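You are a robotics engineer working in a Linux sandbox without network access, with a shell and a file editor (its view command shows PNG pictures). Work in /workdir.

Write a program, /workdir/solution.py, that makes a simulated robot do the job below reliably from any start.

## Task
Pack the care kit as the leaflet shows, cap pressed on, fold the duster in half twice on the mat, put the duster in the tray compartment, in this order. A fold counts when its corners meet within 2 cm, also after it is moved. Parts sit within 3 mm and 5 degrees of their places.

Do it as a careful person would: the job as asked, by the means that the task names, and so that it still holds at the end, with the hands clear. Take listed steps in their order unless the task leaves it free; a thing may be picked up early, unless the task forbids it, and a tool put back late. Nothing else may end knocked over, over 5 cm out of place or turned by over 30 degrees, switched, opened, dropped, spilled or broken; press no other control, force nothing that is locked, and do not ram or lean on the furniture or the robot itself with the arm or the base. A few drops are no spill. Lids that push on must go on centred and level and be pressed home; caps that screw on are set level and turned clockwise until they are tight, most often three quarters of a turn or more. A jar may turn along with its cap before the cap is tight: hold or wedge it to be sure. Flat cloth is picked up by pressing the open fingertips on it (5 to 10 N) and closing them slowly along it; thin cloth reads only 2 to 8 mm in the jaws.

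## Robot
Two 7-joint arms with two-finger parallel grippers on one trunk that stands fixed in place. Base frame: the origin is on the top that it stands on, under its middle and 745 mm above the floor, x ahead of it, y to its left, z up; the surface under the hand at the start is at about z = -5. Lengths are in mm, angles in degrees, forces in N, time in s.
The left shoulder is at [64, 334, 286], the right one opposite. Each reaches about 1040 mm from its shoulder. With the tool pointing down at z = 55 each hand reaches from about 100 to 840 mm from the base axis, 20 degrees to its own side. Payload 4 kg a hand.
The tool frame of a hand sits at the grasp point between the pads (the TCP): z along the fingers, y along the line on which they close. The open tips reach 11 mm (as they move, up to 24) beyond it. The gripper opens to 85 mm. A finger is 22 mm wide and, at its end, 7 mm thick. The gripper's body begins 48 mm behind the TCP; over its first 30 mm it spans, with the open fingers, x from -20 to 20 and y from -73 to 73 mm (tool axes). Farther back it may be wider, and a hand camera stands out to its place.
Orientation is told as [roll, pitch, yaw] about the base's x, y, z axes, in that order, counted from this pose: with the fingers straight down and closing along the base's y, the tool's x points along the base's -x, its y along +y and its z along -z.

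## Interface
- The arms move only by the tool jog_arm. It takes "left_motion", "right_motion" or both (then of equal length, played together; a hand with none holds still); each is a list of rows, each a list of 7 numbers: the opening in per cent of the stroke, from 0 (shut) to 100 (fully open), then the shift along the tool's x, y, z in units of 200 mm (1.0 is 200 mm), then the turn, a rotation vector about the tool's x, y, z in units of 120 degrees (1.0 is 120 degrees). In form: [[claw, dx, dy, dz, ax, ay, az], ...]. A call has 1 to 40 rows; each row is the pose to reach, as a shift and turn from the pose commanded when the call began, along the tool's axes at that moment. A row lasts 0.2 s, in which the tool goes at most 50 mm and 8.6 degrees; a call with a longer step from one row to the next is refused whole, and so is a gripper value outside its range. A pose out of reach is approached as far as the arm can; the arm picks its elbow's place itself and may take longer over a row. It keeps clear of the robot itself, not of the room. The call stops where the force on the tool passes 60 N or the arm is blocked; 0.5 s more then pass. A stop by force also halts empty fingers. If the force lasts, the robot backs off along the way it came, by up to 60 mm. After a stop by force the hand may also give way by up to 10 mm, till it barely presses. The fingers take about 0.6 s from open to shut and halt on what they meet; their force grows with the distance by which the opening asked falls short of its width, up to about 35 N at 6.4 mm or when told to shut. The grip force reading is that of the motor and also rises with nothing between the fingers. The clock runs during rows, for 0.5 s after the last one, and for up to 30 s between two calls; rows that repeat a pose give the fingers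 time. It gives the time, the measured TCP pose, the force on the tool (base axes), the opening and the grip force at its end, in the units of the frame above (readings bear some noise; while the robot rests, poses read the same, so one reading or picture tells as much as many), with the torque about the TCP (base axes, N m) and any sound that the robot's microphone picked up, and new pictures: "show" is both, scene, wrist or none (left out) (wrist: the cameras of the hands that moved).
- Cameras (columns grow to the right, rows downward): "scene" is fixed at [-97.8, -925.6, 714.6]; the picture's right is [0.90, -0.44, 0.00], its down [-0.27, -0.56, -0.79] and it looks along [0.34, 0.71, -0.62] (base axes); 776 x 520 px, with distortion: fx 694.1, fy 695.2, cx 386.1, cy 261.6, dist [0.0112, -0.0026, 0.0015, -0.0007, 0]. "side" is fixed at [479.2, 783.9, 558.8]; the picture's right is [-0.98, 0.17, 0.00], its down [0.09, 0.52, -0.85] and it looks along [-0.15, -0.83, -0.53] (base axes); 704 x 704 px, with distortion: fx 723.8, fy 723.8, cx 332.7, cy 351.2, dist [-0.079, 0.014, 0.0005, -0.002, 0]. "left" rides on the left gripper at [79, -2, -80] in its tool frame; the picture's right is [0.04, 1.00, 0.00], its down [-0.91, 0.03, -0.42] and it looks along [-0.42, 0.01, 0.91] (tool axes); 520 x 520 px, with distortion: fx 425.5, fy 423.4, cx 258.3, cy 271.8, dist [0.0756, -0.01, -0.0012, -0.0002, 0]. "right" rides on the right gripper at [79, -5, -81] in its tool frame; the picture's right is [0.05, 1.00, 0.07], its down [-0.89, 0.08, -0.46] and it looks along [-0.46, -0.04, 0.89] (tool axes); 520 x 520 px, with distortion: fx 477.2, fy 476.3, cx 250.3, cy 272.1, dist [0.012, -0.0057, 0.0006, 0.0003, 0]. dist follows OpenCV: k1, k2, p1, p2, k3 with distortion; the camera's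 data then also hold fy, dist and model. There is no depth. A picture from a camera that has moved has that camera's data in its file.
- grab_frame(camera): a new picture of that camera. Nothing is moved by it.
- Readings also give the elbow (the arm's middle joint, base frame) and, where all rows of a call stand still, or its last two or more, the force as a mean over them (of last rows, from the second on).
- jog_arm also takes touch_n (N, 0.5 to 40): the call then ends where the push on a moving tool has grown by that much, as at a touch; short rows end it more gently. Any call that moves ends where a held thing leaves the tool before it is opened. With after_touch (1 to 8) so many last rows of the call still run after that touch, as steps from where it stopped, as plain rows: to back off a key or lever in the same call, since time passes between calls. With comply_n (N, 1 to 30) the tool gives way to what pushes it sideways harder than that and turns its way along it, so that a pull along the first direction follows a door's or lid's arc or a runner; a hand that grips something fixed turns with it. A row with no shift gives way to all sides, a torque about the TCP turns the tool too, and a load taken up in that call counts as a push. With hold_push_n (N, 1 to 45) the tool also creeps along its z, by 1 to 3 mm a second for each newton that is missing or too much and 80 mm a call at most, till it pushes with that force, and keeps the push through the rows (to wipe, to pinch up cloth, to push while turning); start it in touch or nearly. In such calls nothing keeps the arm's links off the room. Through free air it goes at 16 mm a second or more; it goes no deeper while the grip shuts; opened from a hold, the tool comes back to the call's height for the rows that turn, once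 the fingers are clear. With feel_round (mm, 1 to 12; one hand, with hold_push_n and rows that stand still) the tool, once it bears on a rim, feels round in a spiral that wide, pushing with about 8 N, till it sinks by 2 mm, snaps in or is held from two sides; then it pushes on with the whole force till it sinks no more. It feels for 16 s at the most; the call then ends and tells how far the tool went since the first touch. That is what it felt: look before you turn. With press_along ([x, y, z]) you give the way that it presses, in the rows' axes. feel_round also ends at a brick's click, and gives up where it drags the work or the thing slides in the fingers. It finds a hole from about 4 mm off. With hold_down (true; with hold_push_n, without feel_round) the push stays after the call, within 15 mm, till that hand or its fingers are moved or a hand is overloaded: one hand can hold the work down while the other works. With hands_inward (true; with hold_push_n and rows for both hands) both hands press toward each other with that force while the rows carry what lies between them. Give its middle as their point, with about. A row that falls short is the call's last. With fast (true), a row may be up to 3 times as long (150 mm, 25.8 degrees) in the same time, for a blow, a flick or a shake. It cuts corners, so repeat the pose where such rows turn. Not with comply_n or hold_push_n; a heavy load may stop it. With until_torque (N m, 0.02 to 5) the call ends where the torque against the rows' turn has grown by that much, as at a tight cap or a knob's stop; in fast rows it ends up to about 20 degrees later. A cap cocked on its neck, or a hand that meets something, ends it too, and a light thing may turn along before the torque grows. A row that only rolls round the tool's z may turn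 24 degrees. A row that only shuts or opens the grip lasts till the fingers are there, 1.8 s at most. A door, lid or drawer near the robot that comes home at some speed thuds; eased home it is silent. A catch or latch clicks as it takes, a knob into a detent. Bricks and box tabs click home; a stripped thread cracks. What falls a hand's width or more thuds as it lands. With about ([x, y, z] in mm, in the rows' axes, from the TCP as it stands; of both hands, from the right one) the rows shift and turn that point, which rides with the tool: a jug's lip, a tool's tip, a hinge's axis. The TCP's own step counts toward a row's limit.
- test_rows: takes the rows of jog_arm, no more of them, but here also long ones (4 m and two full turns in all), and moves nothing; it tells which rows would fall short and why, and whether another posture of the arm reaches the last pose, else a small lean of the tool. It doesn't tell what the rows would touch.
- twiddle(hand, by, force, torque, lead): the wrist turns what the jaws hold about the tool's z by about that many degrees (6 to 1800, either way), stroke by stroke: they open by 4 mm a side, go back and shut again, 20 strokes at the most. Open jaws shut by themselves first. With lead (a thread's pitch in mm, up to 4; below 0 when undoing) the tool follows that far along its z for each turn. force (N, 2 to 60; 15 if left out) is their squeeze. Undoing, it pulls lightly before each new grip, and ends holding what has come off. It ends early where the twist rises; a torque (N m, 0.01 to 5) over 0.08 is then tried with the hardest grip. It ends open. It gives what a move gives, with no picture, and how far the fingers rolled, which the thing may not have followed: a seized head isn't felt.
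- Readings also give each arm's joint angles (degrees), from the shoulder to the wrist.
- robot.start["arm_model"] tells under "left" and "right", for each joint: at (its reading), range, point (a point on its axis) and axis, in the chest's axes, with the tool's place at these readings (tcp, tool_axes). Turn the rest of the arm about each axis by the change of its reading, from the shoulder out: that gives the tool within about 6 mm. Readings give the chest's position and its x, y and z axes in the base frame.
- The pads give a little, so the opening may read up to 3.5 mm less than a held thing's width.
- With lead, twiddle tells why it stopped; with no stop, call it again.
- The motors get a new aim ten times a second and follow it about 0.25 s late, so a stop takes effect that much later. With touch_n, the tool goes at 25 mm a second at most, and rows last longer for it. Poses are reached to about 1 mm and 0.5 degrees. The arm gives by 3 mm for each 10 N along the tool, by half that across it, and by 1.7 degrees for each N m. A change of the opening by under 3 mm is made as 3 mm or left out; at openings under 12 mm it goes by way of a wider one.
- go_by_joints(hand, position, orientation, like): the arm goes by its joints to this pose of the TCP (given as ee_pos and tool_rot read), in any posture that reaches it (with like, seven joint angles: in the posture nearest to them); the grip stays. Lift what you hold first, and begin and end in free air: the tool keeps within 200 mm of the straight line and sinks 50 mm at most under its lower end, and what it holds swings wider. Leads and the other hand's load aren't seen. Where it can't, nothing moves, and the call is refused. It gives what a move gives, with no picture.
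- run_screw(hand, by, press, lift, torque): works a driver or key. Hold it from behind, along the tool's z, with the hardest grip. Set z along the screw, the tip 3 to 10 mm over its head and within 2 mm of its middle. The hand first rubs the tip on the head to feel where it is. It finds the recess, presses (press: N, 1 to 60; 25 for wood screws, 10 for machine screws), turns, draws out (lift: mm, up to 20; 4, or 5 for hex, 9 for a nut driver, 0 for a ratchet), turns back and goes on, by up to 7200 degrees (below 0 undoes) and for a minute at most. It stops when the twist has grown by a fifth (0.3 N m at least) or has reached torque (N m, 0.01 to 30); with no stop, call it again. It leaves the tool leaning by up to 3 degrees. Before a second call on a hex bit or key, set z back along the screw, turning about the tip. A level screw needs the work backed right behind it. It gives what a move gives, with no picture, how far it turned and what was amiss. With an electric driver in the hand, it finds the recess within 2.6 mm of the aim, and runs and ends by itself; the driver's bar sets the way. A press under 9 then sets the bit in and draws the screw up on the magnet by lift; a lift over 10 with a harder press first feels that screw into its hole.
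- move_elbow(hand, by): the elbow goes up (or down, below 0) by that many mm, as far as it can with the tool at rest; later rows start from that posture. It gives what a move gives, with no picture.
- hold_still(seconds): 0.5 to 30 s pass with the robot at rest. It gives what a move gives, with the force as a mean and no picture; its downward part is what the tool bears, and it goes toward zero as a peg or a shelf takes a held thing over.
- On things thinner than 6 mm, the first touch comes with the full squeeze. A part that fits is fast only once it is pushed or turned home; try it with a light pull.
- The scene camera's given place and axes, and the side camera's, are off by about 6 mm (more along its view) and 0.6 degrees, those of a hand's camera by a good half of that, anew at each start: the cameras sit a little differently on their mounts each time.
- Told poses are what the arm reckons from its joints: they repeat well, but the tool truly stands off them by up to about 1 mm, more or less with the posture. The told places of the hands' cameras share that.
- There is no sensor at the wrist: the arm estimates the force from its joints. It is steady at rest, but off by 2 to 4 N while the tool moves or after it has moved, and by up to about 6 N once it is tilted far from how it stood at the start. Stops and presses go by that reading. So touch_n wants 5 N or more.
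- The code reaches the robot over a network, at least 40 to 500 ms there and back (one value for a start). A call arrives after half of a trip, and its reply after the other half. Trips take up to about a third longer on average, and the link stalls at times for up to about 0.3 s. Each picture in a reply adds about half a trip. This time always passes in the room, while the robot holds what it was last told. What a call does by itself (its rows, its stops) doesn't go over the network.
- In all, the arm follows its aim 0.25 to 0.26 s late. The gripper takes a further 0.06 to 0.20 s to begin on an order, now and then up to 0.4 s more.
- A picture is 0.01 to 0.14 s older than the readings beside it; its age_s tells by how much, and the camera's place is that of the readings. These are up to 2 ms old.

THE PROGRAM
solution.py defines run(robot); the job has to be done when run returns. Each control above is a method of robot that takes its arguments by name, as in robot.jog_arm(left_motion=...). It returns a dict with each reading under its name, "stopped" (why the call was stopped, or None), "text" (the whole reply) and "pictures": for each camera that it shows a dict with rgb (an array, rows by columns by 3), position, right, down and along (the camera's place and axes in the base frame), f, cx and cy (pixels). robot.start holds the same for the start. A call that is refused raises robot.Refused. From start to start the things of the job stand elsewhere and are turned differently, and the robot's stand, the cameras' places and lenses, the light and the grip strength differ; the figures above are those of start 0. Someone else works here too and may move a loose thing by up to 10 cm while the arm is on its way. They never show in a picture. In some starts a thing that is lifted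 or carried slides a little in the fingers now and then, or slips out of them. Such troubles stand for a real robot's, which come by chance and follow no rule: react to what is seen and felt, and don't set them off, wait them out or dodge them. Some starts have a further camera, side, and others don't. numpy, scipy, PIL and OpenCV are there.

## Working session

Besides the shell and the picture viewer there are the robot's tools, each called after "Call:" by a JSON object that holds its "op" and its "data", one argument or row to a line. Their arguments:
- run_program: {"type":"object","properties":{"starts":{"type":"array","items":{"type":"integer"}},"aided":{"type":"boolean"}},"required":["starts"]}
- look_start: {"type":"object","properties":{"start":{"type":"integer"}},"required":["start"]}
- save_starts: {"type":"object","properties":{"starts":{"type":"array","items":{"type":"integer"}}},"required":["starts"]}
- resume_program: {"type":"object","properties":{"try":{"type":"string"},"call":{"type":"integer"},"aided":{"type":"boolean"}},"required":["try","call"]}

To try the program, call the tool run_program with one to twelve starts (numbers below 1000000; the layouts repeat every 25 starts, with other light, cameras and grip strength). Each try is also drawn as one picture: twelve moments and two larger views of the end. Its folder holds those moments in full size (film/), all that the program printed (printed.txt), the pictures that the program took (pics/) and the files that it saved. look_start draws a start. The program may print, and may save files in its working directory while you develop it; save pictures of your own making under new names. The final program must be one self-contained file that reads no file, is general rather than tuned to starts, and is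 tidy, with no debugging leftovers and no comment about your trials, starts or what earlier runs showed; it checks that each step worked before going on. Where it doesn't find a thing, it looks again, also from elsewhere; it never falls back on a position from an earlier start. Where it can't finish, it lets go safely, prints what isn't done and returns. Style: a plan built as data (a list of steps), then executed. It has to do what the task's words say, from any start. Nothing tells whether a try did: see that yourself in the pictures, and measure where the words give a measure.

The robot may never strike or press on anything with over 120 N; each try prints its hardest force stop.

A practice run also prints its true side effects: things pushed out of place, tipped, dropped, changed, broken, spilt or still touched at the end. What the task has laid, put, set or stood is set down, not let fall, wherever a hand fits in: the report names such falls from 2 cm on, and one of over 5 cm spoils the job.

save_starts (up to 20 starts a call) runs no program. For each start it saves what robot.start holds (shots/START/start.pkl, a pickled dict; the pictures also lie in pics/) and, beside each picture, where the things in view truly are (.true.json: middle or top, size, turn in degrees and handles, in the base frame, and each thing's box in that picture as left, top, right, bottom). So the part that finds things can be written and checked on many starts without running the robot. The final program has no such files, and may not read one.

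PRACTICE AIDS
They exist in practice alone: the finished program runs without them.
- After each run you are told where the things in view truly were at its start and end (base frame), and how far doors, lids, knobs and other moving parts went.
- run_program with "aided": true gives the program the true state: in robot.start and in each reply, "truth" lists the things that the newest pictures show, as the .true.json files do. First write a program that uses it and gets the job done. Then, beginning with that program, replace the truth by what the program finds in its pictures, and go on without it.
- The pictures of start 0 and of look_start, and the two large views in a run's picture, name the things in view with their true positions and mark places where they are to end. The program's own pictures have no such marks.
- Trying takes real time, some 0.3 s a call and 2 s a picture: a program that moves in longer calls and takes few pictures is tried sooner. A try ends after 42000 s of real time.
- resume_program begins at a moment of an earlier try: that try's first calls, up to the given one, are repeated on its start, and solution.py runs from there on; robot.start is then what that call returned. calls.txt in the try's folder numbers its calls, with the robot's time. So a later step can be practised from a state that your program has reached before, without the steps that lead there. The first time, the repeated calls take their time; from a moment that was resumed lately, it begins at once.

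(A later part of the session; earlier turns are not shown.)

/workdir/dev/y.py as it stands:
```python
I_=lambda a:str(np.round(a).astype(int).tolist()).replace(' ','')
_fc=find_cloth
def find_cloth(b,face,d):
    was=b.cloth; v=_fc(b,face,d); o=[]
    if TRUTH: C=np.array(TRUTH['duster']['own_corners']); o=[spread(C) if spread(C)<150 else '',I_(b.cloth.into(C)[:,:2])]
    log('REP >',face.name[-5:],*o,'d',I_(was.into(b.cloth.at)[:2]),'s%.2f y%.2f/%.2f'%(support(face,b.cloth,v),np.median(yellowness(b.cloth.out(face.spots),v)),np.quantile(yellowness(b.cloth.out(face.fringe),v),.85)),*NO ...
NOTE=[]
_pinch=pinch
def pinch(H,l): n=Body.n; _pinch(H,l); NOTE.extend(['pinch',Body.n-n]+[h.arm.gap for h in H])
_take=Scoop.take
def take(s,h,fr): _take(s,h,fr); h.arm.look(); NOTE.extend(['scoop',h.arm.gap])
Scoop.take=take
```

```bash
cd /workdir && cat src/f_pack.py
```

```text
# ---------------------------------------------------------------------------------------------
# Packing
# ---------------------------------------------------------------------------------------------

PICK_MARGIN, DROP_MARGIN = 14, 8
PECKS = sorted(product(np.arange(-4, 5) * 1.2, np.arange(-2, 3) * 1.1), key=lambda aside: np.hypot(*np.multiply(aside, (1, 2))))


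@dataclass(frozen=True)
class Transfer:
    """A way to move a part: its poses before and after, and the tool's pose in the part's frame."""
    cost: float
    source: Pose
    target: Pose
    grip: Pose


def width_in(part, grip):
    """How wide a part is between the fingers."""
    return 2 * part.shape.half[int(abs(grip.axes[1, 1]) > 0.5)]


def fingertips(tool, gap):
    return tool.out([(x, y, tip_reach(gap)) for x in (-PAD_HALF_WIDTH, PAD_HALF_WIDTH) for y in (-gap / 2, gap / 2)])


def grip_on(bench, part, pose, yaw, pitch):
    """The tool's pose in a part's frame that holds it by its upper end, with the tips off the ground."""
    axes = hand_axes(yaw, pitch)
    width = width_in(part, Pose(Z, axes))
    beyond_middle = part.middle[2] - part.overlap + 10 * abs(cos(pitch)) + PAD_HALF_WIDTH * abs(sin(pitch))
    pads = part.middle + np.sign(90 - abs(pitch)) * beyond_middle * Z
    tool = pose @ Pose(pads - axes[:, 2] * (tip_reach(width) - 10), axes)
    short = bench.floor_at(pose.out(pads)) + 1.5 - fingertips(tool, width)[:, 2].min()
    return pose.inverse() @ (tool + max(short, 0) * Z)


def site_cost(arm, tool, gap, blocks, rise):
    """How awkward it is to bring the tool straight down to a pose; infinite if it can't be done."""
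    lean = np.degrees(np.arctan2(tool.axes[2, 0], -tool.axes[2, 2]))
    if abs(tool.axes[2, 1]) > 0.2 or not -48 < lean < 62:
        return np.inf
    poses = [tool + height * Z for height in np.linspace(0, rise, 3)]
    slack = min(map(arm.slack, poses))
    if slack < 1:
        return np.inf
    lowest = fingertips(tool, gap)[:, 2].min()
    room = arm.clearance(poses, [block for block in blocks if block.top > lowest - 0.5], gap, np.empty((0, 3)))
    if room < 1:
        return np.inf
    twist, bend, roll = abs(arm.joints_for(tool)[4:])
    return (2 * max(0, 8 - slack) + 0.3 * max(0, 14 - room) ** 2 + 0.3 * abs(lean)
            + 0.15 * twist + max(0, 15 - bend) + 0.05 * roll)


def turns_of(part, pose):
    """The poses in which a part looks the same, turned about its own axis."""
    if part.shape.rough:
        return [pose, pose @ upright(np.zeros(3), 180)]
    return [pose @ upright(np.zeros(3), bearing(pose.axes[2]) + yaw) for yaw in range(0, 360, 10)]


def plan_transfer(bench, part, source, target):
    """The handiest way to take a part from one pose to another in one grip, if there is one."""
    arm, best = bench.right, Transfer(np.inf, source, target, None)
    rise = part.overlap + 30
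    at_source, at_target = bench.blocks(arm, part), bench.blocks(arm, part, BOTTLE if part is CAP else part)
    sources = [source, part.turned(source, 180 * Y)] if part in EITHER_END_UP else [source]
    for pitch in sorted(range(-180, 180, 5), key=abs):
        for end_up, yaw in product(sources, (0, 90) if part.shape.rough else (0,)):
            if target.axes[2, 2] > 0.9 and (0.6 * abs(pitch) >= best.cost or abs(pitch) > 60):
                continue
            width = width_in(part, upright(Z, yaw))
            picks = [(pose, grip_on(bench, part, pose, yaw, pitch)) for pose in turns_of(part, end_up)
                     if abs((pose.axes @ hand_axes(yaw))[2, 1]) < 0.2]
            costs = [site_cost(arm, pose @ grip, width + PICK_MARGIN, at_source, rise) for pose, grip in picks]
            if min(costs, default=np.inf) < best.cost:
                pose, grip = picks[np.argmin(costs)]
                for goal in turns_of(part, target):
                    cost = min(costs) + site_cost(arm, goal @ grip + 4 * Z, width + DROP_MARGIN, at_target, rise)
                    if cost < best.cost:
                        best = Transfer(cost, pose, goal, grip)
    return best if best.grip else None


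def free_spot(bench, part):
    """A bare place on the table between the parts' places and the right arm's reach."""
    blocks = bench.ground()[1:] + bench.parts(part) + bench.room()
    spots = [bench.tray.out([x, y, -TRAY_HEIGHT]) for x in range(-260, 170, 20) for y in range(-300, 110, 20)]
    return max(spots, key=lambda spot: min(80, *(block.distance(spot + Z) for block in blocks))
               - 0.15 * abs(norm(level(spot - bench.right.shoulder)) - 400) - 0.1 * norm(spot - bench.tray.at))


def plan_detour(bench, part, source):
    """A way to put a part down on the table so that it is easier to pack from there, if there is one."""
    spot = free_spot(bench, part)
    inward = bearing(bench.right.shoulder - spot)
    rests = (part.rest(spot, spin((inward + yaw) * Z) @ spin(tip * Y) @ spin(90 * Z))
             for tip, yaw in ((0, 0), (0, 90), (90, 0), (90, 180)))
    return next(filter(None, (plan_transfer(bench, part, source, rest) for rest in rests)), None)


def drag_clear(bench, part):
    """Draw a part that can't be gripped a little toward free room, under the shut fingertips."""
    arm, pose = bench.right, bench.places[part]
    skin, blocks = pose.out(part.skin), bench.blocks(arm, part)
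    top = level(pose.out(part.middle)) + (skin[:, 2].max() + tip_reach(0)) * Z
    walls = [block for block in blocks if block.top > skin[:, 2].min() + 4]
    ways = sorted(ring(1.0, 0, 24), key=lambda way: -min(wall.distance(skin + 20 * way).min() for wall in walls))
    for way, lead, pitch, turn in product(ways[:9], (-8, -4, 0, 4), (0, -15, 15, -30), (0, 180)):
        tool = Pose(top + lead * way, hand_axes(bearing(way) + turn, pitch))
        tool = tool + -level(tip_reach(0) * tool.axes[:, 2])
        if site_cost(arm, tool, 0, blocks, 50) < np.inf:
            arm.set_gap(0)
            arm.travel(tool + 50 * Z, bench.blocks(arm))
            arm.settle(tool + 10 * Z)
            arm.move(tool + -6 * Z, step=1, touch_n=5)
            arm.move(arm.aim + 2 * (9 - lead) * way, step=3)
            arm.move(arm.aim + 50 * Z, step=15)
            return


def approach(bench, part, transfer):
    """Bring the open hand over a part and see that it is still there. Gives its pose, if it is."""
    arm, width = bench.right, width_in(part, transfer.grip)
    above = transfer.source @ transfer.grip + (part.overlap + 30) * Z
    arm.set_gap(width + PICK_MARGIN)
    arm.travel(above, bench.blocks(arm))
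    arm.move(above)
    pose, score = bench.judge(part, [transfer.source], [arm.look()], reaches=WIDE)[0]
    return pose if score > LIKELY - 0.1 else None


def shut_on(arm, part, width):
    arm.move((arm.aim, width), (arm.aim, width - 6), (arm.aim, 0), rows=2, dwell=2)
    if abs(arm.gap + 1.5 - width) > 4.5:
        raise Trouble(f"the fingers did not shut on the {part.name}")


def grip_seen(part, grip, view, blocks=()):
    """The grip on a held part as a picture shows it: the part may have slid down or swung between the pads."""
    tool, across = view.tool, grip.axes[:, 1]
    held = tool @ grip.inverse()
    pivot = grip.out((tip_reach(width_in(part, grip)) - 12) * Z)
    best, most = held, 0.3
    for (sway, swing), slide in product(((0.25, 0), (1, 0), (1, -7), (1, 7)), range(-6, 18, 3)):
        give = np.r_[np.where(abs(across) > 0.5, 0.4, sway) + 4 * abs(held.axes[2]), 0.15 + 6 * sway * abs(across)]
        guess = held @ Pose(0 * Z, spin(swing * across)) + -slide * Z
        pose = fit(part.shape, guess, [view], give, blocks, pivot=pivot)
        share = support(part.shape, pose, [view], blocks) - 0.005 * norm(pose.at - held.at) - 0.13 * (sway - 0.25)
        if share > most:
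            best, most = pose, share
    return best.inverse() @ tool


def pull_out(arm, part, width):
    """Lift a gripped part. One that sits tight is drawn out slowly, with a new grip after each stroke."""
    start = arm.aim
    for _ in range(6):
        for rise in range(7, 23, 3):
            arm.move(start + rise * Z, step=3 if rise == 7 else 0.3, dwell=1)
            if arm.pose.at[2] > arm.aim.at[2] - 2.5:
                arm.move(start + 45 * Z, step=12)
                arm.check()
                return
        start = start + 3 * Z
        arm.move(arm.pose, (arm.pose, width + 3), rows=3)
        arm.move(start, step=4)
        shut_on(arm, part, width)
    raise Trouble(f"the {part.name} does not come out")


def pick(bench, part, pose, grip):
    """Take a part from above and lift it. Gives the grip on it."""
    arm, tool, width = bench.right, pose @ grip, width_in(part, grip)
    arm.settle(Pose(level(tool.at) + arm.aim.at[2] * Z, tool.axes))
    if not arm.move(tool, step=5, touch_n=9) and arm.pose.at[2] > tool.at[2] + 3:
        raise Trouble(f"the fingers met something above the {part.name}")
    grip = grip @ upright(tool.into(arm.pose.at) * [1, 0, 1])
    shut_on(arm, part, width)
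    pull_out(arm, part, width)
    arm.load = grip.into(part.skin[::3])
    return grip_seen(part, grip, look_at_load(arm, part, grip), bench.ground())


def look_at_load(arm, part, grip):
    if arm.gap < width_in(part, grip) - 6:
        raise Trouble(f"the {part.name} slipped out of the fingers")
    return arm.look()


def hover(bench, part, target, grip):
    """Hold a part over its seat and see again how both lie. Gives the seat's pose and the grip."""
    arm = bench.right
    arm.settle(target @ grip + (part.depth + 22) * Z)
    view = look_at_load(arm, part, grip)
    grip = grip_seen(part, grip, view)
    screens = bench.parts() + [part.block(view.tool @ grip.inverse())]
    tray = fit(TRAY, bench.tray, [view], (5, 5, 0.3, 0, 0, 0.7), screens, WIDE, level(part.seat.at))
    if support(TRAY, tray, [view], screens) < 0.4:
        bench.tray_moved = True
        raise Trouble("the tray is not where it was")
    target, bench.tray = tray @ bench.tray.inverse() @ target, tray
    return target, grip


def insert(bench, part, target, grip):
    """Lower a held part into its seat; where it lands on the rim, try again a little aside."""
    arm = bench.right
    arm.travel(target @ grip + (part.depth + 30) * Z, bench.blocks(arm))
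    for count in (7, 25):
        target, grip = hover(bench, part, target, grip)
        home, clear = target @ grip, part.depth + 7
        lowest = max(-3, bench.tray.at[2] + 1.5 - fingertips(home, arm.gap)[:, 2].min())
        for along, across in PECKS[:count]:
            aside = along * np.cross(home.axes[:, 1], Z) + across * home.axes[:, 1]
            arm.settle(home + aside + clear * Z)
            arm.move(home + aside + lowest * Z, step=1.5, touch_n=6)
            height = arm.pose.at[2] - home.at[2]
            if height < part.depth - 5.5:
                return
            clear = max(height, part.depth - 1) + 2.5
    arm.move(arm.aim + 15 * Z)
    raise Trouble(f"the {part.name} did not go into its seat")


def release(bench, rise):
    """Open the right hand a little and take it straight up."""
    arm = bench.right
    arm.load = np.empty((0, 3))
    arm.set_gap(arm.gap + DROP_MARGIN, 3)
    arm.move(arm.aim + rise * Z, step=15)


def set_down(bench, part, target, grip):
    """Put a held part down on the table."""
    arm = bench.right
    arm.travel(target @ grip + 30 * Z, bench.blocks(arm))
    arm.move(target @ grip + -4 * Z, step=2.5, touch_n=6)
    release(bench, part.overlap + 30)
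    bench.lose(part, target.at)


def press_home(bench, part, most):
    """Press on a part in its seat with the shut fingertips, harder and harder until it snaps or the most."""
    arm, top = bench.right, bench.places[part].out(2 * part.middle)
    blocks = bench.blocks(arm, part)
    tools = [Pose(top + tip_reach(0) * Z, hand_axes(yaw)) for yaw in range(0, 360, 15)]
    tool = min(tools, key=lambda tool: site_cost(arm, tool + -8 * Z, 0, blocks, 40))
    arm.set_gap(0)
    arm.travel(tool + 25 * Z, bench.blocks(arm))
    arm.settle(tool + 8 * Z)
    arm.move(tool + -(part.depth + 3) * Z, step=2, touch_n=7)
    push(arm, most)
    arm.move(tool + 30 * Z, step=10)


def push(arm, most):
    """Bear down in small steps until something snaps or the force is reached, then ease off."""
    for _ in range(14):
        arm.move(arm.aim + -2 * Z, step=1, dwell=1)
        if "snap" in arm.body.reply["text"] or arm.reading("force")[2] > most:
            break
    arm.move(arm.pose, step=3)


def proud_by(bench, part):
    """How far a part in its seat stands above its place."""
    arm, seat = bench.right, bench.tray @ part.seat
    arm.set_gap(STROKE)
    views = [view for turn in (-50, 50) for view in bench.look_at(arm, seat.out(2 * part.middle), 220, turn, -15, part)]
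    bench.tray = fit(TRAY, bench.tray, views, (5, 5, 0.3, 0, 0, 1), bench.parts(part) + [part.block(seat)], WIDE)
    seat = bench.tray @ part.seat
    guesses = [seat + rise * Z for rise in np.arange(0, part.depth, 4)]
    bench.places[part], score = bench.judge(part, guesses, views, (0.6, 0.6, 3, 1, 1, 1))[0]
    if score < LIKELY - 0.1:
        bench.lose(part, seat.at)
        raise Trouble(f"the {part.name} is not in its seat")
    return bench.places[part].at[2] - seat.at[2]


def in_seat(bench, part):
    off = (bench.tray @ part.seat).inverse() @ bench.places[part]
    if part in EITHER_END_UP and off.axes[2, 2] < 0:
        off = part.turned(off, 180 * Y)
    return norm(off.at[:2]) < 2.5 and off.at[2] < part.depth - 4 and off.axes[2, 2] > cos(5)


def advance(bench, part):
    """Take a part to its seat or, where that can't be done in one grip, bring it into a better pose for it."""
    arm, source = bench.right, bench.places[part]
    direct = plan_transfer(bench, part, source, bench.tray @ part.seat)
    transfer = direct or plan_detour(bench, part, source)
    if not transfer:
        drag_clear(bench, part)
    pose = transfer and approach(bench, part, transfer)
    bench.lose(part, source.at)
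    if not pose:
        return
    try:
        grip = pick(bench, part, pose, transfer.grip)
        if direct:
            insert(bench, part, transfer.target, grip)
            if part is CAP:
                push(arm, 20)
            release(bench, part.overlap + 30)
            bench.places[part] = bench.tray @ part.seat
        else:
            set_down(bench, part, transfer.target, grip)
    except Trouble:
        if len(arm.load) and arm.gap > 8:
            set_down(bench, part, pose, transfer.grip)
        else:
            bench.lose(part, arm.pose.at)
            release(bench, 40)
        raise


def pack(bench, _attempt, part):
    """Take a part to its seat in the tray and see that it is home."""
    if bench.tray_moved:
        bench.find_tray(bench.look_around(OVERVIEW, 600, 0))
    for _ in range(6):
        if part not in bench.places:
            bench.search(part)
        if in_seat(bench, part):
            break
        advance(bench, part)
    else:
        raise Trouble(f"the {part.name} could not be taken to its seat")
    for force in (30, 45, 52):
        if proud_by(bench, part) < (1.5 if part is CAP else 2.2):
            break
        press_home(bench, part, force)
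    else:
        if proud_by(bench, part) > 3:
            raise Trouble(f"the {part.name} does not go home")
    bench.packed.append(part)
```

```bash
cd /workdir && cat src/e_bench.py src/z_plan.py
```

```text
# ---------------------------------------------------------------------------------------------
# Finding things
# ---------------------------------------------------------------------------------------------

NOMINAL_TABLE = -5.0
LIKELY = 0.42
WIDE = (14, 9, 6, 4, 3)
OVERVIEW = ((-20, 430), (20, 430), (56, 530))
SWEEP = ((95, 170), (30, 170), (15, 400), (8, 630), (-22, 630), (-20, 400),
         (-30, 170), (-55, 400), (-52, 630), (-90, 400), (-90, 170))


class Bench:
    """What is known of the work on the table, and the ways to look at it."""

    def __init__(self, robot):
        self.body = Body(robot)
        self.left, self.right = self.body.left, self.body.right
        self.tray = self.mat = self.rack = self.leaflet = self.cloth = self.cloth_tone = None
        self.places, self.last_near, self.packed = {}, {}, []
        self.searching, self.tray_moved = True, False

    @property
    def table(self):
        return NOMINAL_TABLE if self.tray is None else self.tray.at[2] - TRAY_HEIGHT

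    def ground(self):
        """The table and the low things on which a part can rest."""
        blocks = [Block(upright(self.table * Z), (-2e3, -2e3, -500), (2e3, 2e3, 0))]
        for pose, (x, y) in ((self.mat, MAT_HALF), (self.rack, RACK_HALF)):
            blocks += [] if pose is None else [Block(pose, (-x, -y, -40), (x, y, 0))]
        if self.tray is not None:
            (x, y), (length, width) = TRAY_HALF, COMPARTMENT_HALF
            near, far = COMPARTMENT_MIDDLE[0] - length, COMPARTMENT_MIDDLE[0] + length
            blocks += [Block(self.tray, (x0, y0, -40), (x1, y1, top)) for x0, y0, x1, y1, top in (
                (-x, -y, near, y, 0), (far, -y, x, y, 0), (-x, -y, x, -width, 0), (-x, width, x, y, 0),
                (-x, -y, x, y, -COMPARTMENT_DEPTH))]
        return blocks

    def floor_at(self, point):
        """The height of the ground under a point."""
        tops = [(block, block.pose.at[2] + block.high[2]) for block in self.ground()]
        return max(top for block, top in tops if block.distance(level(point) + (top - 1) * Z) < 0)

    def parts(self, *without):
        places = self.places | {part: self.tray @ part.seat for part in self.packed}
        return [part.block(pose) for part, pose in places.items() if part not in without]

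    def room(self):
        """The robot's trunk, the leaning leaflet and all that is behind it."""
        blocks = self.body.blocks(self.table)
        if self.leaflet is not None:
            blocks += [Block(self.leaflet, (LEAFLET_DEPTH, -2e3, -500), (2e3, 2e3, 2e3))]
            blocks += [Block(self.leaflet, (LEAFLET_RISE[0] * step / 8, -LEAFLET_HALF, -40),
                             (LEAFLET_DEPTH, LEAFLET_HALF, LEAFLET_RISE[2] * (step + 1) / 8)) for step in range(8)]
        return blocks

    def blocks(self, arm, *without):
        """All that an arm has to keep clear of. While a part is missing, it may stand anywhere."""
        other = self.left if arm is self.right else self.right
        unknown = [Block(upright(self.table * Z), (-2e3, -2e3, 0), (2e3, 2e3, 95))] if self.searching else []
        return self.ground() + self.parts(*without) + self.room() + other.blocks() + unknown

    def look_at(self, arm, target, distance, turn=0.0, pitch=20.0, part=None):
        """Take a picture of a point from as near to the wanted distance, turn and pitch as is safe."""
        blocks, screens = self.blocks(arm), self.parts(part) + self.room()
        changes = product((0, -40, 50, 110, 200), (0, -20, 20, -45, 45), (0, -10, 10, -20, 20, -32, 32))
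        for farther, aside, tip in sorted(changes, key=lambda change: norm(np.divide(change, (60, 30, 12)))):
            axes = hand_axes(bearing(target - arm.shoulder) + 180 + turn + aside, pitch + tip)
            pose = Pose(target - axes @ arm.mount.out((distance + farther) * (Z - 0.08 * Y)), axes)
            if arm.slack(pose) < 3 or arm.clearance([pose], blocks) < 22:
                continue
            sight = np.linspace(target, (pose @ arm.mount).at, 40)
            if part is None or all(block.distance(sight).min() > 3 for block in screens):
                arm.travel(pose, blocks)
                arm.move(pose)
                return [arm.look()]
        return []

    def look_around(self, spots, distance, offset):
        """Pictures of spots on the table, each given by its bearing and distance from the right arm."""
        foot = level(self.right.shoulder) + self.table * Z
        return [view for azimuth, radius in spots for view in self.look_at(
            self.right, foot + spin((azimuth + offset) * Z) @ X * radius, distance, pitch=min(25, radius / 14))]

    def find_tray(self, views):
        rests = [upright((self.table + TRAY_HEIGHT) * Z, yaw) for yaw in range(0, 360, 3)]
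        guesses = seek(TRAY, rests, views, 400 * X, 620, 3)[:4]
        give = (10, 10, 10 if self.tray is None else 0, 0, 0, 3)
        self.tray = confirmed("tray", best_fit(TRAY, guesses, views, give, reaches=(10, 6, 4)), 0.5)
        self.tray_moved = False

    def calibrate(self, arm, views=()):
        """Look at the tray from all round, and correct by it where the camera sits on the hand."""
        views = list(views)
        for distance, turn, pitch in ((360, 0, 10), (260, -80, 5), (260, 0, -15), (260, 80, 5)):
            views += self.look_at(arm, self.tray.out(-85 * X), distance, turn, pitch)
        self.tray = fit(TRAY, self.tray, views, (10, 10, 10, 0, 0, 3), self.parts(), (14, 10, 6, 3, 2),
                        camera_give=(3, 3, 3, 0.4, 0.4, 0.4))
        if support(TRAY, self.tray, views, self.parts()) < 0.6:
            arm.camera_error = upright(np.zeros(3))
            raise Trouble("the tray does not look right from near by")

    def find_mat(self, views):
        rests = [upright((self.table + MAT_HEIGHT) * Z, self.tray.yaw + turn) for turn in range(-44, 45, 2)]
        guesses = seek(MAT, rests, views, self.tray.at, 620, 3)[:4]
        self.mat = confirmed("mat", best_fit(MAT, guesses, views, (10, 10, 0, 0, 0, 3), reaches=(10, 6, 4)), 0.7)

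    def find_leaflet(self, views):
        guesses = [guess for guess in seek(LEAFLET, [upright(self.table * Z, self.mat.yaw)], views, self.mat.at, 700, 3)
                   if 0 < self.mat.into(guess.at)[0] - MAT_HALF[0] < 120]
        self.leaflet = confirmed("leaflet", best_fit(LEAFLET, guesses[:1], views, (10, 10, 0, 0, 0, 1)), 0.5)

    def find_rack(self, views):
        rests = [upright((self.table + RACK_HEIGHT) * Z, yaw) for yaw in range(0, 180, 3)]
        taken = self.ground()[1:] + self.room()
        guesses = (guess for guess in seek(RACK, rests, views, self.right.shoulder + 300 * X, 520, 2.5)[:200]
                   if all(block.distance(guess.out(RACK.points) - 16 * Z).min() > 3 for block in taken)
                   and tone_miss(RACK_TONE, guess.out(0.75 * RACK.points), views) < 0.9)
        self.rack = confirmed("rack", best_fit(RACK, islice(guesses, 3), views, (10, 10, 0, 0, 0, 3)), 0.4)

    def rack_holes(self):
        return [self.rack @ upright([hole, 0, -RACK_DEPTH]) for hole in RACK_HOLES]

    def read_rack(self):
        """See which part stands in which hole of the rack."""
        across = wrap(self.rack.yaw + 90 - bearing(self.rack.at - self.right.shoulder), 180)
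        views = [view for turn in (across, across - np.copysign(150, across))
                 for view in self.look_at(self.right, self.rack.at + 20 * Z, 310, turn, 0)]
        self.rack = fit(RACK, self.rack, views, (3, 3, 0, 0, 0, 2), reaches=(5, 3))
        table = [[self.judge(part, [hole], views, (1.5, 1.5, 0.5, 0, 0, 0))[0] for hole in self.rack_holes()]
                 for part in RACKED]
        order = linear_sum_assignment([[score for _, score in row] for row in table], maximize=True)[1]
        for part, row, hole in zip(RACKED, table, order):
            if row[hole][1] > LIKELY / 2:
                self.places[part] = row[hole][0]

    def is_free(self, point, *without):
        return all(block.distance(point) > 4 for block in self.parts(*without) + self.room())

    def screens(self, part):
        """What may hide a part."""
        return self.ground() + self.parts(part, BOTTLE if part is CAP else part) + self.body.blocks(self.table)

    def judge(self, part, guesses, views, give=None, reaches=(6, 4, 3)):
        """Fit guesses at a part's pose and score them by outline and colour, the best attested first.

        With no give named, the part only slides and turns on level ground.
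        """
        screens, scored = self.screens(part), []
        for guess in guesses:
            up = abs(guess.axes[2])
            pose = fit(part.shape, guess, views, give or np.r_[5 - 4.8 * up, 8 * up], screens, reaches)
            found = hits(part.shape, pose, views, screens)
            score = found.sum() / max(len(found), 30) - 0.3 * part.tone_miss(pose, views) ** 2
            scored.append((score * len(found) ** 0.4, pose, score))
        return [each[1:] for each in sorted(scored, key=lambda each: -each[0])]

    def slots(self, part):
        """The poses that a part has if it stands in one of the holes that take it."""
        holes = [self.tray @ other.seat for other in (RACKED if part in RACKED else [part])]
        holes += self.rack_holes() if part in RACKED else []
        return [hole + rise * Z for hole in holes for rise in range(0, part.depth, 4)
                if part is CAP or self.is_free(hole.out(part.middle), part)]

    def sightings(self, part, views, middle, span, fallen, hints=()):
        """Where the views may show a part, with scores, best first."""
        guesses = list(hints)
        for floor in self.table + np.array([0, RACK_HEIGHT, TRAY_HEIGHT] if fallen else [0]):
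            poses = seek(part.shape, part.rests(floor, fallen), views, middle, span)[:400]
            rises = ((pose, self.floor_at(pose.out(part.middle)) - floor) for pose in poses
                     if self.is_free(pose.out(part.middle), part) and part.tone_miss(pose, views) < 1.3)
            guesses += islice((pose + rise * Z for pose, rise in rises if abs(rise) < 7), 8)
        guesses += [pose for pose in self.slots(part) if fallen and norm(level(pose.at - middle)) < span]
        return self.judge(part, guesses, views)

    def confirm(self, part, guess, fallen):
        """Look from two sides whether a part is about at this pose, and if so note just how it lies."""
        views = [view for turn in (-55, 55)
                 for view in self.look_at(self.right, guess.out(part.middle), 250, turn, -5, part)]
        if not views:
            return False
        tipped = [part.turned(guess, turn) for turn in (0 * Y, 180 * Y, *ring(20, 0, 6))]
        leaning, leaning_score = self.judge(part, tipped, views, (4, 4, 4, 9, 9, 9), WIDE)[0]
        middle = leaning.out(part.middle)
        hints = [rest + level(middle) for rest in part.rests(self.floor_at(middle), fallen, coarse=True)]
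        pose, score = self.sightings(part, views, middle, 70, fallen, hints)[0]
        if score < leaning_score - 0.12:
            pose, score = leaning, leaning_score
        if score > LIKELY:
            self.places[part] = pose
        return score > LIKELY

    def lose(self, part, near):
        """Note that a part has to be looked for again, first round this place."""
        self.places.pop(part, None)
        self.last_near[part] = level(near) + self.table * Z

    def search(self, part):
        """Look for a part that may have fallen or been moved: first near by, then all over the table."""
        self.searching = True
        self.right.move((self.right.raised(self.right.aim, self.table + 140, 0, False), self.right.aim_gap))
        self.right.set_gap(STROKE)
        for views, middle, span in self.surveys(self.last_near.get(part)):
            tried = []
            for guess, score in self.sightings(part, views, middle, span, True):
                if score > LIKELY / 3 and len(tried) < 3 and all(norm(guess.at - other) > 20 for other in tried):
                    tried.append(guess.at)
                    if self.confirm(part, guess, True):
                        self.searching = False
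                        return
        raise Trouble(f"the {part.name} was not found")

    def surveys(self, near):
        """Sets of pictures, taken as they are asked for, each with the middle and span of what it covers."""
        if near is not None:
            yield [view for turn in (-70, 0, 70) for view in self.look_at(self.right, near, 420, turn, 14)], near, 230
        for offset in (0, 17):
            yield self.look_around(SWEEP + OVERVIEW[-1:], 440, offset), self.right.shoulder + 300 * X, 620


def confirmed(name, scored, least):
    """The best of the scored poses, if it scores well enough."""
    if not scored or scored[0][1] < least:
        raise Trouble(f"the {name} was not found")
    return scored[0][0]


def find_furniture(bench, attempt):
    """Find the tray, the mat and the leaflet."""
    park(bench, bench.left)
    views = bench.look_around(OVERVIEW, 600, (0, -18, 14)[attempt % 3])
    bench.find_tray(views)
    bench.calibrate(bench.right, views)
    bench.find_mat(views)
    bench.find_leaflet(views)


def find_parts(bench, attempt):
    """Find the rack and all the parts of the kit."""
    bench.rack, bench.places = None, {}
    views = bench.look_around(SWEEP, 440, (0, 17, -12)[attempt % 3])
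    bench.find_rack(views)
    bench.read_rack()
    for part in LOOSE + RACKED:
        if part not in bench.places:
            sightings = bench.sightings(part, views, bench.right.shoulder + 300 * X, 520, False)
            if not any(score > LIKELY / 2 and bench.confirm(part, guess, False) for guess, score in sightings[:2]):
                bench.search(part)
                bench.searching = True
    bench.searching = False


def park(bench, arm):
    """Put a hand out of the way, high up by its own shoulder: on the outer side once that is known to be free."""
    blocks = bench.blocks(arm)
    for azimuth in np.sign(arm.shoulder[1]) * np.array([-20] if bench.leaflet is None else [70, 110, 30, -20]):
        pose = Pose(arm.shoulder + spin(azimuth * Z) @ X * 150 + 165 * Z, hand_axes(azimuth + 180))
        if arm.clearance([pose], blocks) > 45:
            break
    arm.travel(pose, blocks)


# ---------------------------------------------------------------------------------------------
# The plan
# ---------------------------------------------------------------------------------------------

@dataclass(frozen=True)
class Step:
    """A step of the job. Its action checks its own outcome and raises Trouble if that is not right."""
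    name: str
    action: object
    arguments: tuple = ()
    attempts: int = 3


def let_go(bench):
    """Set down whatever the hands still hold, and take them up from the work."""
    arms = bench.left, bench.right
    laden = [arm for arm in arms if arm.holds_something]
    if laden:
        bench.body.move({arm: [Pose(level(arm.aim.at) + (bench.floor_at(arm.aim.at) + 35) * Z, arm.aim.axes)]
                         for arm in laden}, step=5, touch_n=7)
    for arm in laden:
        arm.load = np.empty((0, 3))
        arm.set_gap(arm.gap + 12, 3)
    bench.body.move({arm: [arm.raised(arm.aim, bench.table + 140, 0, False)] for arm in arms}, step=15)


def stand_clear(bench, _attempt):
    for arm in (bench.left, bench.right):
        park(bench, arm)


PLAN = [
    Step("find the tray, the mat and the leaflet", find_furniture),
    Step("find the parts of the kit", find_parts),
    *(Step(f"pack the {part.name}", pack, (part,), 6) for part in LOOSE + RACKED),
    Step("fold the duster in half", fold_first),
    Step("check the first fold", check_fold, (STRIP,), 2),
    Step("fold the duster in half again", fold_second),
    Step("check the second fold", check_fold, (SQUARE,), 2),
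    Step("put the duster in the compartment", stow),
    Step("check the duster in the compartment", check_stowed, (), 2),
    Step("take the hands clear", stand_clear),
]


def carry_out(bench, step):
    for attempt in range(step.attempts):
        try:
            step.action(bench, attempt, *step.arguments)
            return True
        except Trouble as trouble:
            print(f"{step.name}: {trouble}")
            with suppress(Trouble):
                let_go(bench)
    return False


def run(robot):
    bench = Bench(robot)
    for index, step in enumerate(PLAN):
        if not carry_out(bench, step):
            print("Not done:", "; ".join(step.name for step in PLAN[index:]))
            return
```

```bash
cd /workdir && cat src/g_cloth.py src/h_fold.py
```

```text
# ---------------------------------------------------------------------------------------------
# The duster: holding it
# ---------------------------------------------------------------------------------------------
# The hands hold the cloth along a line. The frame of such a line has its origin at the
# fingertips, y along the line and x along the way in which the fingers close.

PINCH_GAP, PLEAT_GAPS = 55, (28, 22, 14)
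FLAP = 23    # how much of the cloth stands between the pads


def leaning(frame, x, z, lean=0.0):
    """A line at this place in a frame, with the hands leaning toward its x."""
    return frame @ Pose(x * X + z * Z, spin(lean * Y))


@dataclass(frozen=True)
class Hold:
    """Where along a line a hand holds it, and how the hand is turned."""
    arm: Arm
    place: float
    yaw: float

    def tool(self, line, gap=0.0):
        return line @ Pose(self.place * Y + tip_reach(gap) * Z, hand_axes(self.yaw))

    def ease(self, lines, blocks):
        """The degrees left to the joints' limits along these lines; not above zero if they can't be followed."""
        tools = [self.tool(line) for line in lines]
        turns = [self.arm.joints_for(tool)[4::2].sum() for tool in tools]
        if abs(np.diff(turns)).max() > 150 or self.arm.clearance(tools, blocks, PLEAT_GAPS[0]) < 3:
            return 0
        return min(map(self.arm.slack, tools))


@dataclass(frozen=True)
class Scoop:
    """A way to take an edge by its faces: the hand's lean, and the lower fingertip's x and z with the opening."""
    lean: float
    stops: tuple

    def line(self, frame, x, z, gap):
        return leaning(frame, x, z, self.lean) @ upright(-gap / 2 * X)

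    def lines(self, frame):
        return [self.line(frame, *stop) for stop in self.stops]

    def take(self, hold, frame):
        lead([hold], self.lines(frame)[:1], self.stops[0][2], step=20)
        for before, after in zip(self.stops, self.stops[1:]):
            rows = np.linspace(before, after, int(norm(np.subtract(after, before)) / 7.5) + 2)[1:]
            lead([hold], [self.line(frame, *row) for row in rows], rows[:, 2], dwell=1 if after[2] else 3)


RIM_SCOOP = Scoop(50, ((62, 20, 50), (62, -16, 50), (21, -16, 50), (21, -16, 27.5), (3, 5, 0)))
MAT_SCOOP = Scoop(30, ((38, 10, 70), (36, 3.8, 70), (6, 3.8, 70), (6, 7.8, 0)))


def plan_holds(bench, options):
    """The first holds that can follow their lines, and those lines. An option gives each arm's place, and lines."""
    blocks = bench.parts() + bench.room()
    for places, lines in options:
        teams = [[Hold(arm, place, yaw) for arm, place in places.items()] for yaw in (90, -90)]
        eases = [min(hold.ease(lines, blocks) for hold in holds) for holds in teams]
        if max(eases) > 0:
            return teams[np.argmax(eases)], lines
    raise Trouble("the duster is out of reach")


def lead(holds, lines, gaps=0.0, **options):
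    """Move the hands with their line through these poses and openings."""
    stops = list(zip(lines, np.broadcast_to(gaps, len(lines))))
    holds[0].arm.body.move({hold.arm: [(hold.tool(line, gap), gap) for line, gap in stops] for hold in holds}, **options)


def reach(bench, holds, line, gap):
    """Bring the open hands above a line."""
    for hold in holds:
        hold.arm.set_gap(gap)
        hold.arm.travel(hold.tool(line + 80 * Z, gap), bench.blocks(hold.arm))
    lead(holds, [line + 55 * Z], gap, step=30, dwell=1)


def pinch(holds, line):
    """Press the open fingertips on the cloth and close them slowly along it, which draws up a pleat.

    They shut on the pleat just above the mat. A hand that gets nothing presses again, and for longer.
    """
    body = holds[0].arm.body
    for gap in PLEAT_GAPS:
        lead(holds, [line + 20 * Z], PINCH_GAP, rows=3)
        lead(holds, [line + 4 * Z], PINCH_GAP, step=8, dwell=1)
        body.move({hold.arm: [hold.arm.aim] for hold in holds}, dwell=7, hold_push_n=8)
        for rows in (round((PINCH_GAP - gap) / 4), 2, 2):
            if body.move({hold.arm: [(hold.arm.aim, gap)] for hold in holds}, rows=rows, dwell=1, hold_push_n=8):
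                break
        lead(holds, [line + 5 * Z], gap, rows=3, dwell=1)
        lead(holds, [line + 3 * Z], rows=7, dwell=2)
        holds = [hold for hold in holds if not hold.arm.holds_something]
        if not holds:
            return
    raise Trouble("the fingers did not pick up the duster")


def carry(holds, lines, step=12, dwell=0):
    """Lead the held cloth through these lines."""
    if not all(hold.arm.holds_something for hold in holds):
        raise Trouble("the fingers do not hold the duster")
    lead(holds, lines, step=step, dwell=dwell)
    holds[0].arm.check()


def lay_off(holds, line, gap, aside, rise):
    """Open the hands while they give way toward the flap between the pads, and take them up."""
    way = unit(level(line.axes[:, 0]))
    lead(holds, [line + aside * way + rise * Z], gap, rows=4)
    lead(holds, [line + 2 * aside * way + 45 * Z], gap, step=10)


# ---------------------------------------------------------------------------------------------
# The duster: folding and stowing
# ---------------------------------------------------------------------------------------------
# Lifted by a pleat along its middle, the duster hangs folded once and is laid down so. Its end is
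# then rested on the tray's rim, where a finger gets under both layers, and turned over to the other
# end. The paths give x and z of the held line, counted from where the corners come to lie.

DOWN_TO_MAT = ((-56, 172), (-46, 154), (-22, 128), (12, 105))
DOWN_TO_RIM = ((-90, 173), (-82, 168))
FIRST_LAY = ((57, 75), (88, 44), (106, 22), (117, 12))
RIM_Y, RIM_HOLD_Y = 96, 83
TURN_OVER = ((0.06, 58), (0.25, 92), (0.5, 103), (0.75, 75), (0.9, 40), (1, 12))
LAST_LAY = ((-71, 90), (49, 85), (91, 50), (109, 22), (119, 10))
PINCH_PLACES, PLEAT_STRETCH = (113, 89, 66), 3


def find_cloth(bench, face, distance):
    """Look from two sides for the cloth's upper face, round where it should be. Gives the views."""
    park(bench, bench.left)
    bench.right.set_gap(STROKE)
    for farther in (0, 170):
        middle = bench.cloth.out(face.spots.mean(0))
        views = [view for turn in (-35, 35) for view in bench.look_at(bench.right, middle, distance + farther, turn, 10)]
        rests = [upright(bench.cloth.at[2] * Z, bench.cloth.yaw + turn) for turn in range(-40, 41, 2)]
        guesses = [bench.cloth] + seek(face, rests, views, middle, 350, 2)[:12] if views else []
        guesses = [guess for guess in guesses
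                   if norm(guess.at - bench.cloth.at) < 160 and cover(guess.out(face.spots), views, bench.cloth_tone) > 0.65]
        scored = best_fit(face, guesses[:6], views, (8, 8, 0, 0, 0, 4), reaches=(4, 3, 3))
        if scored and scored[0][1] > 0.3:
            bench.cloth = max(scored, key=lambda each: each[1] + cover(each[0].out(face.spots), views)
                              - cover(each[0].out(face.fringe), views, bench.cloth_tone or np.inf))[0]
            return views
    raise Trouble(f"the {face.name} was not found")


def check_fold(bench, _attempt, face):
    """Find the folded duster, and see that no layer of it sticks out."""
    views = find_cloth(bench, face, 330)
    if cover(bench.cloth.out(face.fringe), views, bench.cloth_tone) > 0.15:
        raise Trouble("the corners of the duster do not meet")


def check_unmoved(bench, face):
    """See from near by that the cloth still lies where it was found."""
    views = [bench.right.look()]
    pose = fit(face, bench.cloth, views, (3, 3, 2, 0, 0, 1), reaches=(8, 5, 3), pivot=bench.cloth.into(bench.right.pose.at))
    if support(face, pose, views) < 0.1:
        raise Trouble("the duster has been moved")


def on_mat(bench, x, y, yaw=0.0):
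    """A frame on the mat, given in that of the cloth."""
    return upright(level(bench.cloth.out([x, y, 0])) + bench.mat.at[2] * Z, bench.cloth.yaw + yaw)


def first_lay(hem, descent, rise):
    """The lines that lay the doubled cloth down with its hem trailing, and with its right end raised so high."""
    return [leaning(hem, x, z) for x, z in descent] + [
        leaning(hem @ Pose(share * rise / 2 * Z, spin(-share * rise / 4 * X)), x, z, 10 * share)
        for (x, z), share in zip(FIRST_LAY, (0.4, 0.7, 0.9, 1))]


def hem_by_rim(bench):
    """The middle of the doubled cloth's hem when it lies on the mat, with its end on the compartment's rim."""
    hem = bench.tray @ upright([COMPARTMENT_MIDDLE[0] - FOLDED / 2, RIM_HOLD_Y + PINCH_PLACES[0] + PLEAT_STRETCH,
                                MAT_HEIGHT - TRAY_HEIGHT])
    beyond_mat = bench.mat.into(hem.out([FOLDED + 8, DUSTER_HALF, 0]))[0] - MAT_HALF[0]
    return hem @ upright(-np.clip(beyond_mat, 0, 18) * X)


def fold_first(bench, _attempt):
    """Fold the duster in half on the mat, and leave its right end on the rim of the compartment."""
    bench.cloth = bench.mat + Z
    views = find_cloth(bench, DUSTER, 470)
    bench.cloth_tone = np.median(yellowness(bench.cloth.out(DUSTER.spots), views))
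    middle = on_mat(bench, 0, 0)
    flat = first_lay(bench.mat @ upright(-30 * Y), DOWN_TO_MAT, 0)
    propped = first_lay(hem_by_rim(bench), DOWN_TO_RIM, TRAY_HEIGHT - MAT_HEIGHT)
    way = [middle, middle + DOWN_TO_MAT[0][1] * Z, *flat, *propped]
    holds, _ = plan_holds(bench, [({bench.right: -PINCH_PLACES[0], bench.left: place}, way) for place in PINCH_PLACES])
    reach(bench, holds, middle, PINCH_GAP)
    check_unmoved(bench, DUSTER)
    pinch(holds, middle)
    holds = [replace(hold, place=hold.place + np.copysign(PLEAT_STRETCH, hold.place)) for hold in holds]
    for lift, lay in ((way[1:2], flat), ([flat[3] + 15 * Z, flat[2] + 45 * Z], propped)):
        carry(holds, lift)
        carry(holds, lay[:1], step=25, dwell=3)
        carry(holds, lay[1:], dwell=5)
    lay_off(holds, propped[-1], 45, 3, 10)
    lead(holds, [propped[-1] + 110 * Z], 45, step=25)
    bench.cloth = hem_by_rim(bench) @ upright([-3, DUSTER_HALF, 2])


def turn_over(end, rim, lean):
    """The lines that take the cloth's end from the rim over to its other end, and away from there."""
    span = end.into(rim.at)[0]
    arc = [leaning(end, span + (FLAP - span) * share, z, RIM_SCOOP.lean + (lean - RIM_SCOOP.lean) * min(1, 1.25 * share))
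           for share, z in TURN_OVER]
    return RIM_SCOOP.lines(rim)[:1] + arc + [leaning(end, FLAP - 18, 60, lean)]


def fold_second(bench, attempt):
    """Take the end that rests on the rim and lay it on the other end."""
    if attempt:
        find_cloth(bench, STRIP, 330)
    end = on_mat(bench, FOLDED / 2 - 3, 4, -90)
    rim = bench.tray @ upright([bench.tray.into(end.out([240, 2, 0]))[0], RIM_Y, 0], -90)
    (hold,), lines = plan_holds(bench, [({bench.right: 0}, turn_over(end, rim, lean)) for lean in range(-25, 20, 5)])
    reach(bench, [hold], lines[0], RIM_SCOOP.stops[0][2])
    check_unmoved(bench, STRIP)
    RIM_SCOOP.take(hold, rim)
    carry([hold], lines[1:-2])
    carry([hold], lines[-2:-1], step=8, dwell=1)
    lay_off([hold], lines[-2], 13, -8, 3)
    bench.cloth = bench.cloth + 3 * Z


def stow(bench, attempt):
    """Take the folded duster by its second crease and draw it over the rim into the compartment."""
    if attempt:
        find_cloth(bench, SQUARE, 330)
    crease = on_mat(bench, FOLDED / 2, FLAP - DUSTER_HALF, -90)
    end = bench.tray @ upright([COMPARTMENT_MIDDLE[0], FOLDED / 2 - 2, -COMPARTMENT_DEPTH], -90)
    way = [leaning(crease, -20, 70)] + [leaning(end, x, z, max(0, x / 8)) for x, z in LAST_LAY]
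    (hold,), lines = plan_holds(bench, [({bench.right: 0}, MAT_SCOOP.lines(crease) + way)])
    reach(bench, [hold], lines[0], MAT_SCOOP.stops[0][2])
    check_unmoved(bench, SQUARE)
    MAT_SCOOP.take(hold, crease)
    carry([hold], way)
    lay_off([hold], way[-1], hold.arm.gap + 10, 5, 3)
    bench.cloth = end @ upright([0, -FOLDED / 2, 5], 90)


def check_stowed(bench, attempt):
    """See that the duster lies within the compartment and is still folded."""
    check_fold(bench, attempt, SQUARE)
    corners = bench.tray.into(bench.cloth.out(list(product((0, FOLDED), (0, -FOLDED), [0]))))
    if (abs(corners[:, :2] - COMPARTMENT_MIDDLE) > np.add(COMPARTMENT_HALF, 3)).any():
        raise Trouble("the duster is not within the compartment")
```

```bash
cd /workdir && cat t19.py ds.py mf.sh rep.sh; ls; ls dev* 2>/dev/null
```

```text
from ds import *
o=[]
for r,part in (('065_start31',BOTTLE),('065_start40',BOTTLE),('065_start30',BOTTLE),('054_start35',BRUSH),('065_start33',BRUSH),('065_start30',BRUSH)):
    d='runs/'+r; v=[v for v in load2(d,'pick/look_at_load') if part.name in step_at(d,v.n)[0]][0]
    t=tpose(v.T,TN[part]); g=grip_seen(part,(t@upright(0*Z,bearing(v.tool.axes[:,1])-90-t.yaw)).inverse()@v.tool,v); e=v.tool@g.inverse()
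    print(r,support(part.shape,t,[v]),support(part.shape,e,[v]),e.at-t.at,v.arm.camera_error.at)
    o.append(draw(v,[(part.shape,t),(part.shape,e)],440,(t.out(35*Z if part is BOTTLE else 55*Z),32 if part is BOTTLE else 34)))
save(o,3)
import sys,pickle,glob,time; sys.path.insert(0,'/workdir')
for f in sorted(glob.glob('/workdir/src/[a-z]_*.py')): exec(compile(open(f).read(),f,'exec'))
np.set_printoptions(precision=2,suppress=True,linewidth=170)
class FA:
    def __init__(s): s.camera_error=upright(np.zeros(3)); s.name='right'
RUNS=sorted(glob.glob('/workdir/runs/032_*'),key=lambda d:int(d.split('start')[1]))
def load(d,cal=True,only=None):
    a=FA(); o=[]; T={}
    if cal: a.camera_error=Pose(*pickle.load(open(d+'/cal.pkl','rb'))['cam'])
    for e in pickle.load(open(d+'/data.pkl','rb')):
        T={**T,**{t['name']:t for t in e['truth'] or []}}
        if e['hand']!='right' or (only and not e['tag'].startswith(only)): continue
        r=e['reply']; a.pose=Pose(np.array(r['right_ee_pos']),Rotation.from_euler('xyz',r['right_tool_rot'],degrees=True).as_matrix()@FINGERS_DOWN); a.gap=r['right_finger_gap']
        v=View(a,{**e['pic'],'rgb':cv2.imdecode(e['pic']['rgb'],1)}); v.tag=e['tag']; v.T=T; v.e=e; o.append(v)
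    return o
def ttray(T): t=T['wooden tray']; return upright([*t['centre'][:2],t['foot_top_z'][1]],t['yaw']+90)
def tpose(T,n): t=T[n]; return upright([*t['centre'][:2],t['foot_top_z'][0]],t['yaw'])
def draw(v,items,size=None,crop=None,blocks=(),text=''):
    im=v.rgb[...,::-1].copy(); k=1; o=np.zeros(2)
    if crop is not None:
        c=v.project(crop[0]); r=crop[1]*v.focal[0]/norm(v.camera.at-crop[0]); k=size/2/r; o=c-r
    elif size: k=size/520
    size=size or 520
    im=cv2.warpAffine(im,np.array([[k,0,-k*o[0]],[0,k,-k*o[1]]]),(size,size),flags=cv2.INTER_CUBIC); im=np.clip(im*min(2,230/max(1,np.percentile(im,99))),0,255).astype(np.uint8)
    for j,(shape,pose) in enumerate(items):
        P=shape.outline(pose.into(v.camera.at))[0]; P=pose.out(P); P=P[v.sees(P,blocks)]
        for p in (v.project(P)-o)*k: cv2.circle(im,tuple((p*8).astype(int)),8,[(255,0,255),(0,255,0),(255,255,0),(0,0,255)][j%4],-1,cv2.LINE_AA,3)
    cv2.putText(im,text,(2,12),0,.42,(0,0,255),1); return im
def save(o,cols):
    o=list(o)
    while len(o)%cols: o.append(o[0]*0)
    cv2.imwrite('/workdir/v/m.png',np.vstack([np.hstack(o[i:i+cols]) for i in range(0,len(o),cols)]))
TN={p:('small wax tin' if p is TIN else p.name) for p in LOOSE+RACKED}
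from tu import truth
def fbench(d):
    b=Bench.__new__(Bench); b.body=Body.__new__(Body); b.body.left=b.left=FA(); b.body.right=b.right=FA()
    b.left.shoulder=np.array([60,330,286.]); b.right.shoulder=np.array([60,-330,286.])
    b.tray=Pose(*pickle.load(open(d+'/cal.pkl','rb'))['tray']); b.mat=b.rack=b.leaflet=None; b.places={}; b.packed=[]
    return b
def runs(*ns): return [d for n in ns for d in sorted(glob.glob('/workdir/runs/%03d_*'%n),key=lambda d:int(d.split('start')[1]))]
def load2(d,pat=''):
    import re; o=[]; T={}
    for e in pickle.load(open(d+'/data.pkl','rb')):
        T={**T,**{t['name']:t for t in e['truth'] or []}}
        if not re.search(pat,e['tag']): continue
        a=FA(); h=a.name=e['hand']; a.camera_error=Pose(*e['cam']); r=e['reply']
        a.pose=Pose(np.array(r[h+'_ee_pos']),Rotation.from_euler('xyz',r[h+'_tool_rot'],degrees=True).as_matrix()@FINGERS_DOWN); a.gap=r[h+'_finger_gap']
        v=View(a,{**e['pic'],'rgb':cv2.imdecode(e['pic']['rgb'],1)}); v.tag=e['tag']; v.T=T; v.n=e['n']; v.e=e; o.append(v)
    return o
def step_at(d,n):
    S=pickle.load(open(d+'/states.pkl','rb')); k=[k for k in S if S[k]['n']<n][-1]; return k,S[k]
def sbench(s):
    b=Bench.__new__(Bench); b.body=Body.__new__(Body); b.body.left=b.left=FA(); b.body.right=b.right=FA()
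    b.left.shoulder=np.array([60,330,286.]); b.right.shoulder=np.array([60,-330,286.]); N={p.name:p for p in TN}
    for k in('tray','mat','rack','leaflet'): setattr(b,k,s[k] and Pose(*s[k]))
    b.places={N[k]:Pose(*v) for k,v in s['places'].items()}; b.packed=[N[k] for k in s['packed']]; b.last_near={}; return b
#!/bin/bash
cd /workdir; ./mk.sh src/[a-z]_*.py dev/hooks.py dev/hooks2.py dev/cx.py dev/y.py
#!/bin/bash
cd /workdir; n=${1:-$(ls runs | tail -1 | cut -d_ -f1)}; for d in $(ls -dv runs/${n}_*); do echo $d $(grep -E '^#[0-9]+ t' $d/log.txt | tail -1 | cut -d' ' -f1,2) $(grep 'TR proud' $d/log.txt | awk '{printf "%s/%s ",$(NF-2),$(NF-1)}'); grep -E 'REP (!!|CRASH|>)|Error' $d/log.txt | cut -c5-${2:-170}; grep -E '^  File' $d/log.txt | tail -2; done; date
ct.py
cz.py
dd.py
dev
dry.py
ds.py
ed.py
fake.py
lay.py
lg.sh
lint.py
ls.py
mf.sh
mk.sh
mkids.py
mont.py
mx.sh
old
pics
pl.py
pv.py
rep.sh
rows.py
rs.sh
rs2.sh
runs
seq.py
sh.py
shots
show.py
sn.py
solution.py
src
start0
t.py
t12.py
t13.py
t14.py
t15.py
t16.py
t17.py
t17.txt
t18.py
t19.py
tr.py
truth_all.txt
tu.py
v
base0.py
base1.py
cx.py
hooks.py
hooks2.py
ids.py
l.py
pack1.py
r1.py
r2.py
r3.py
r4.py
run1.py
run2.py
tb.py
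x.py
x_full.py
y.py
```

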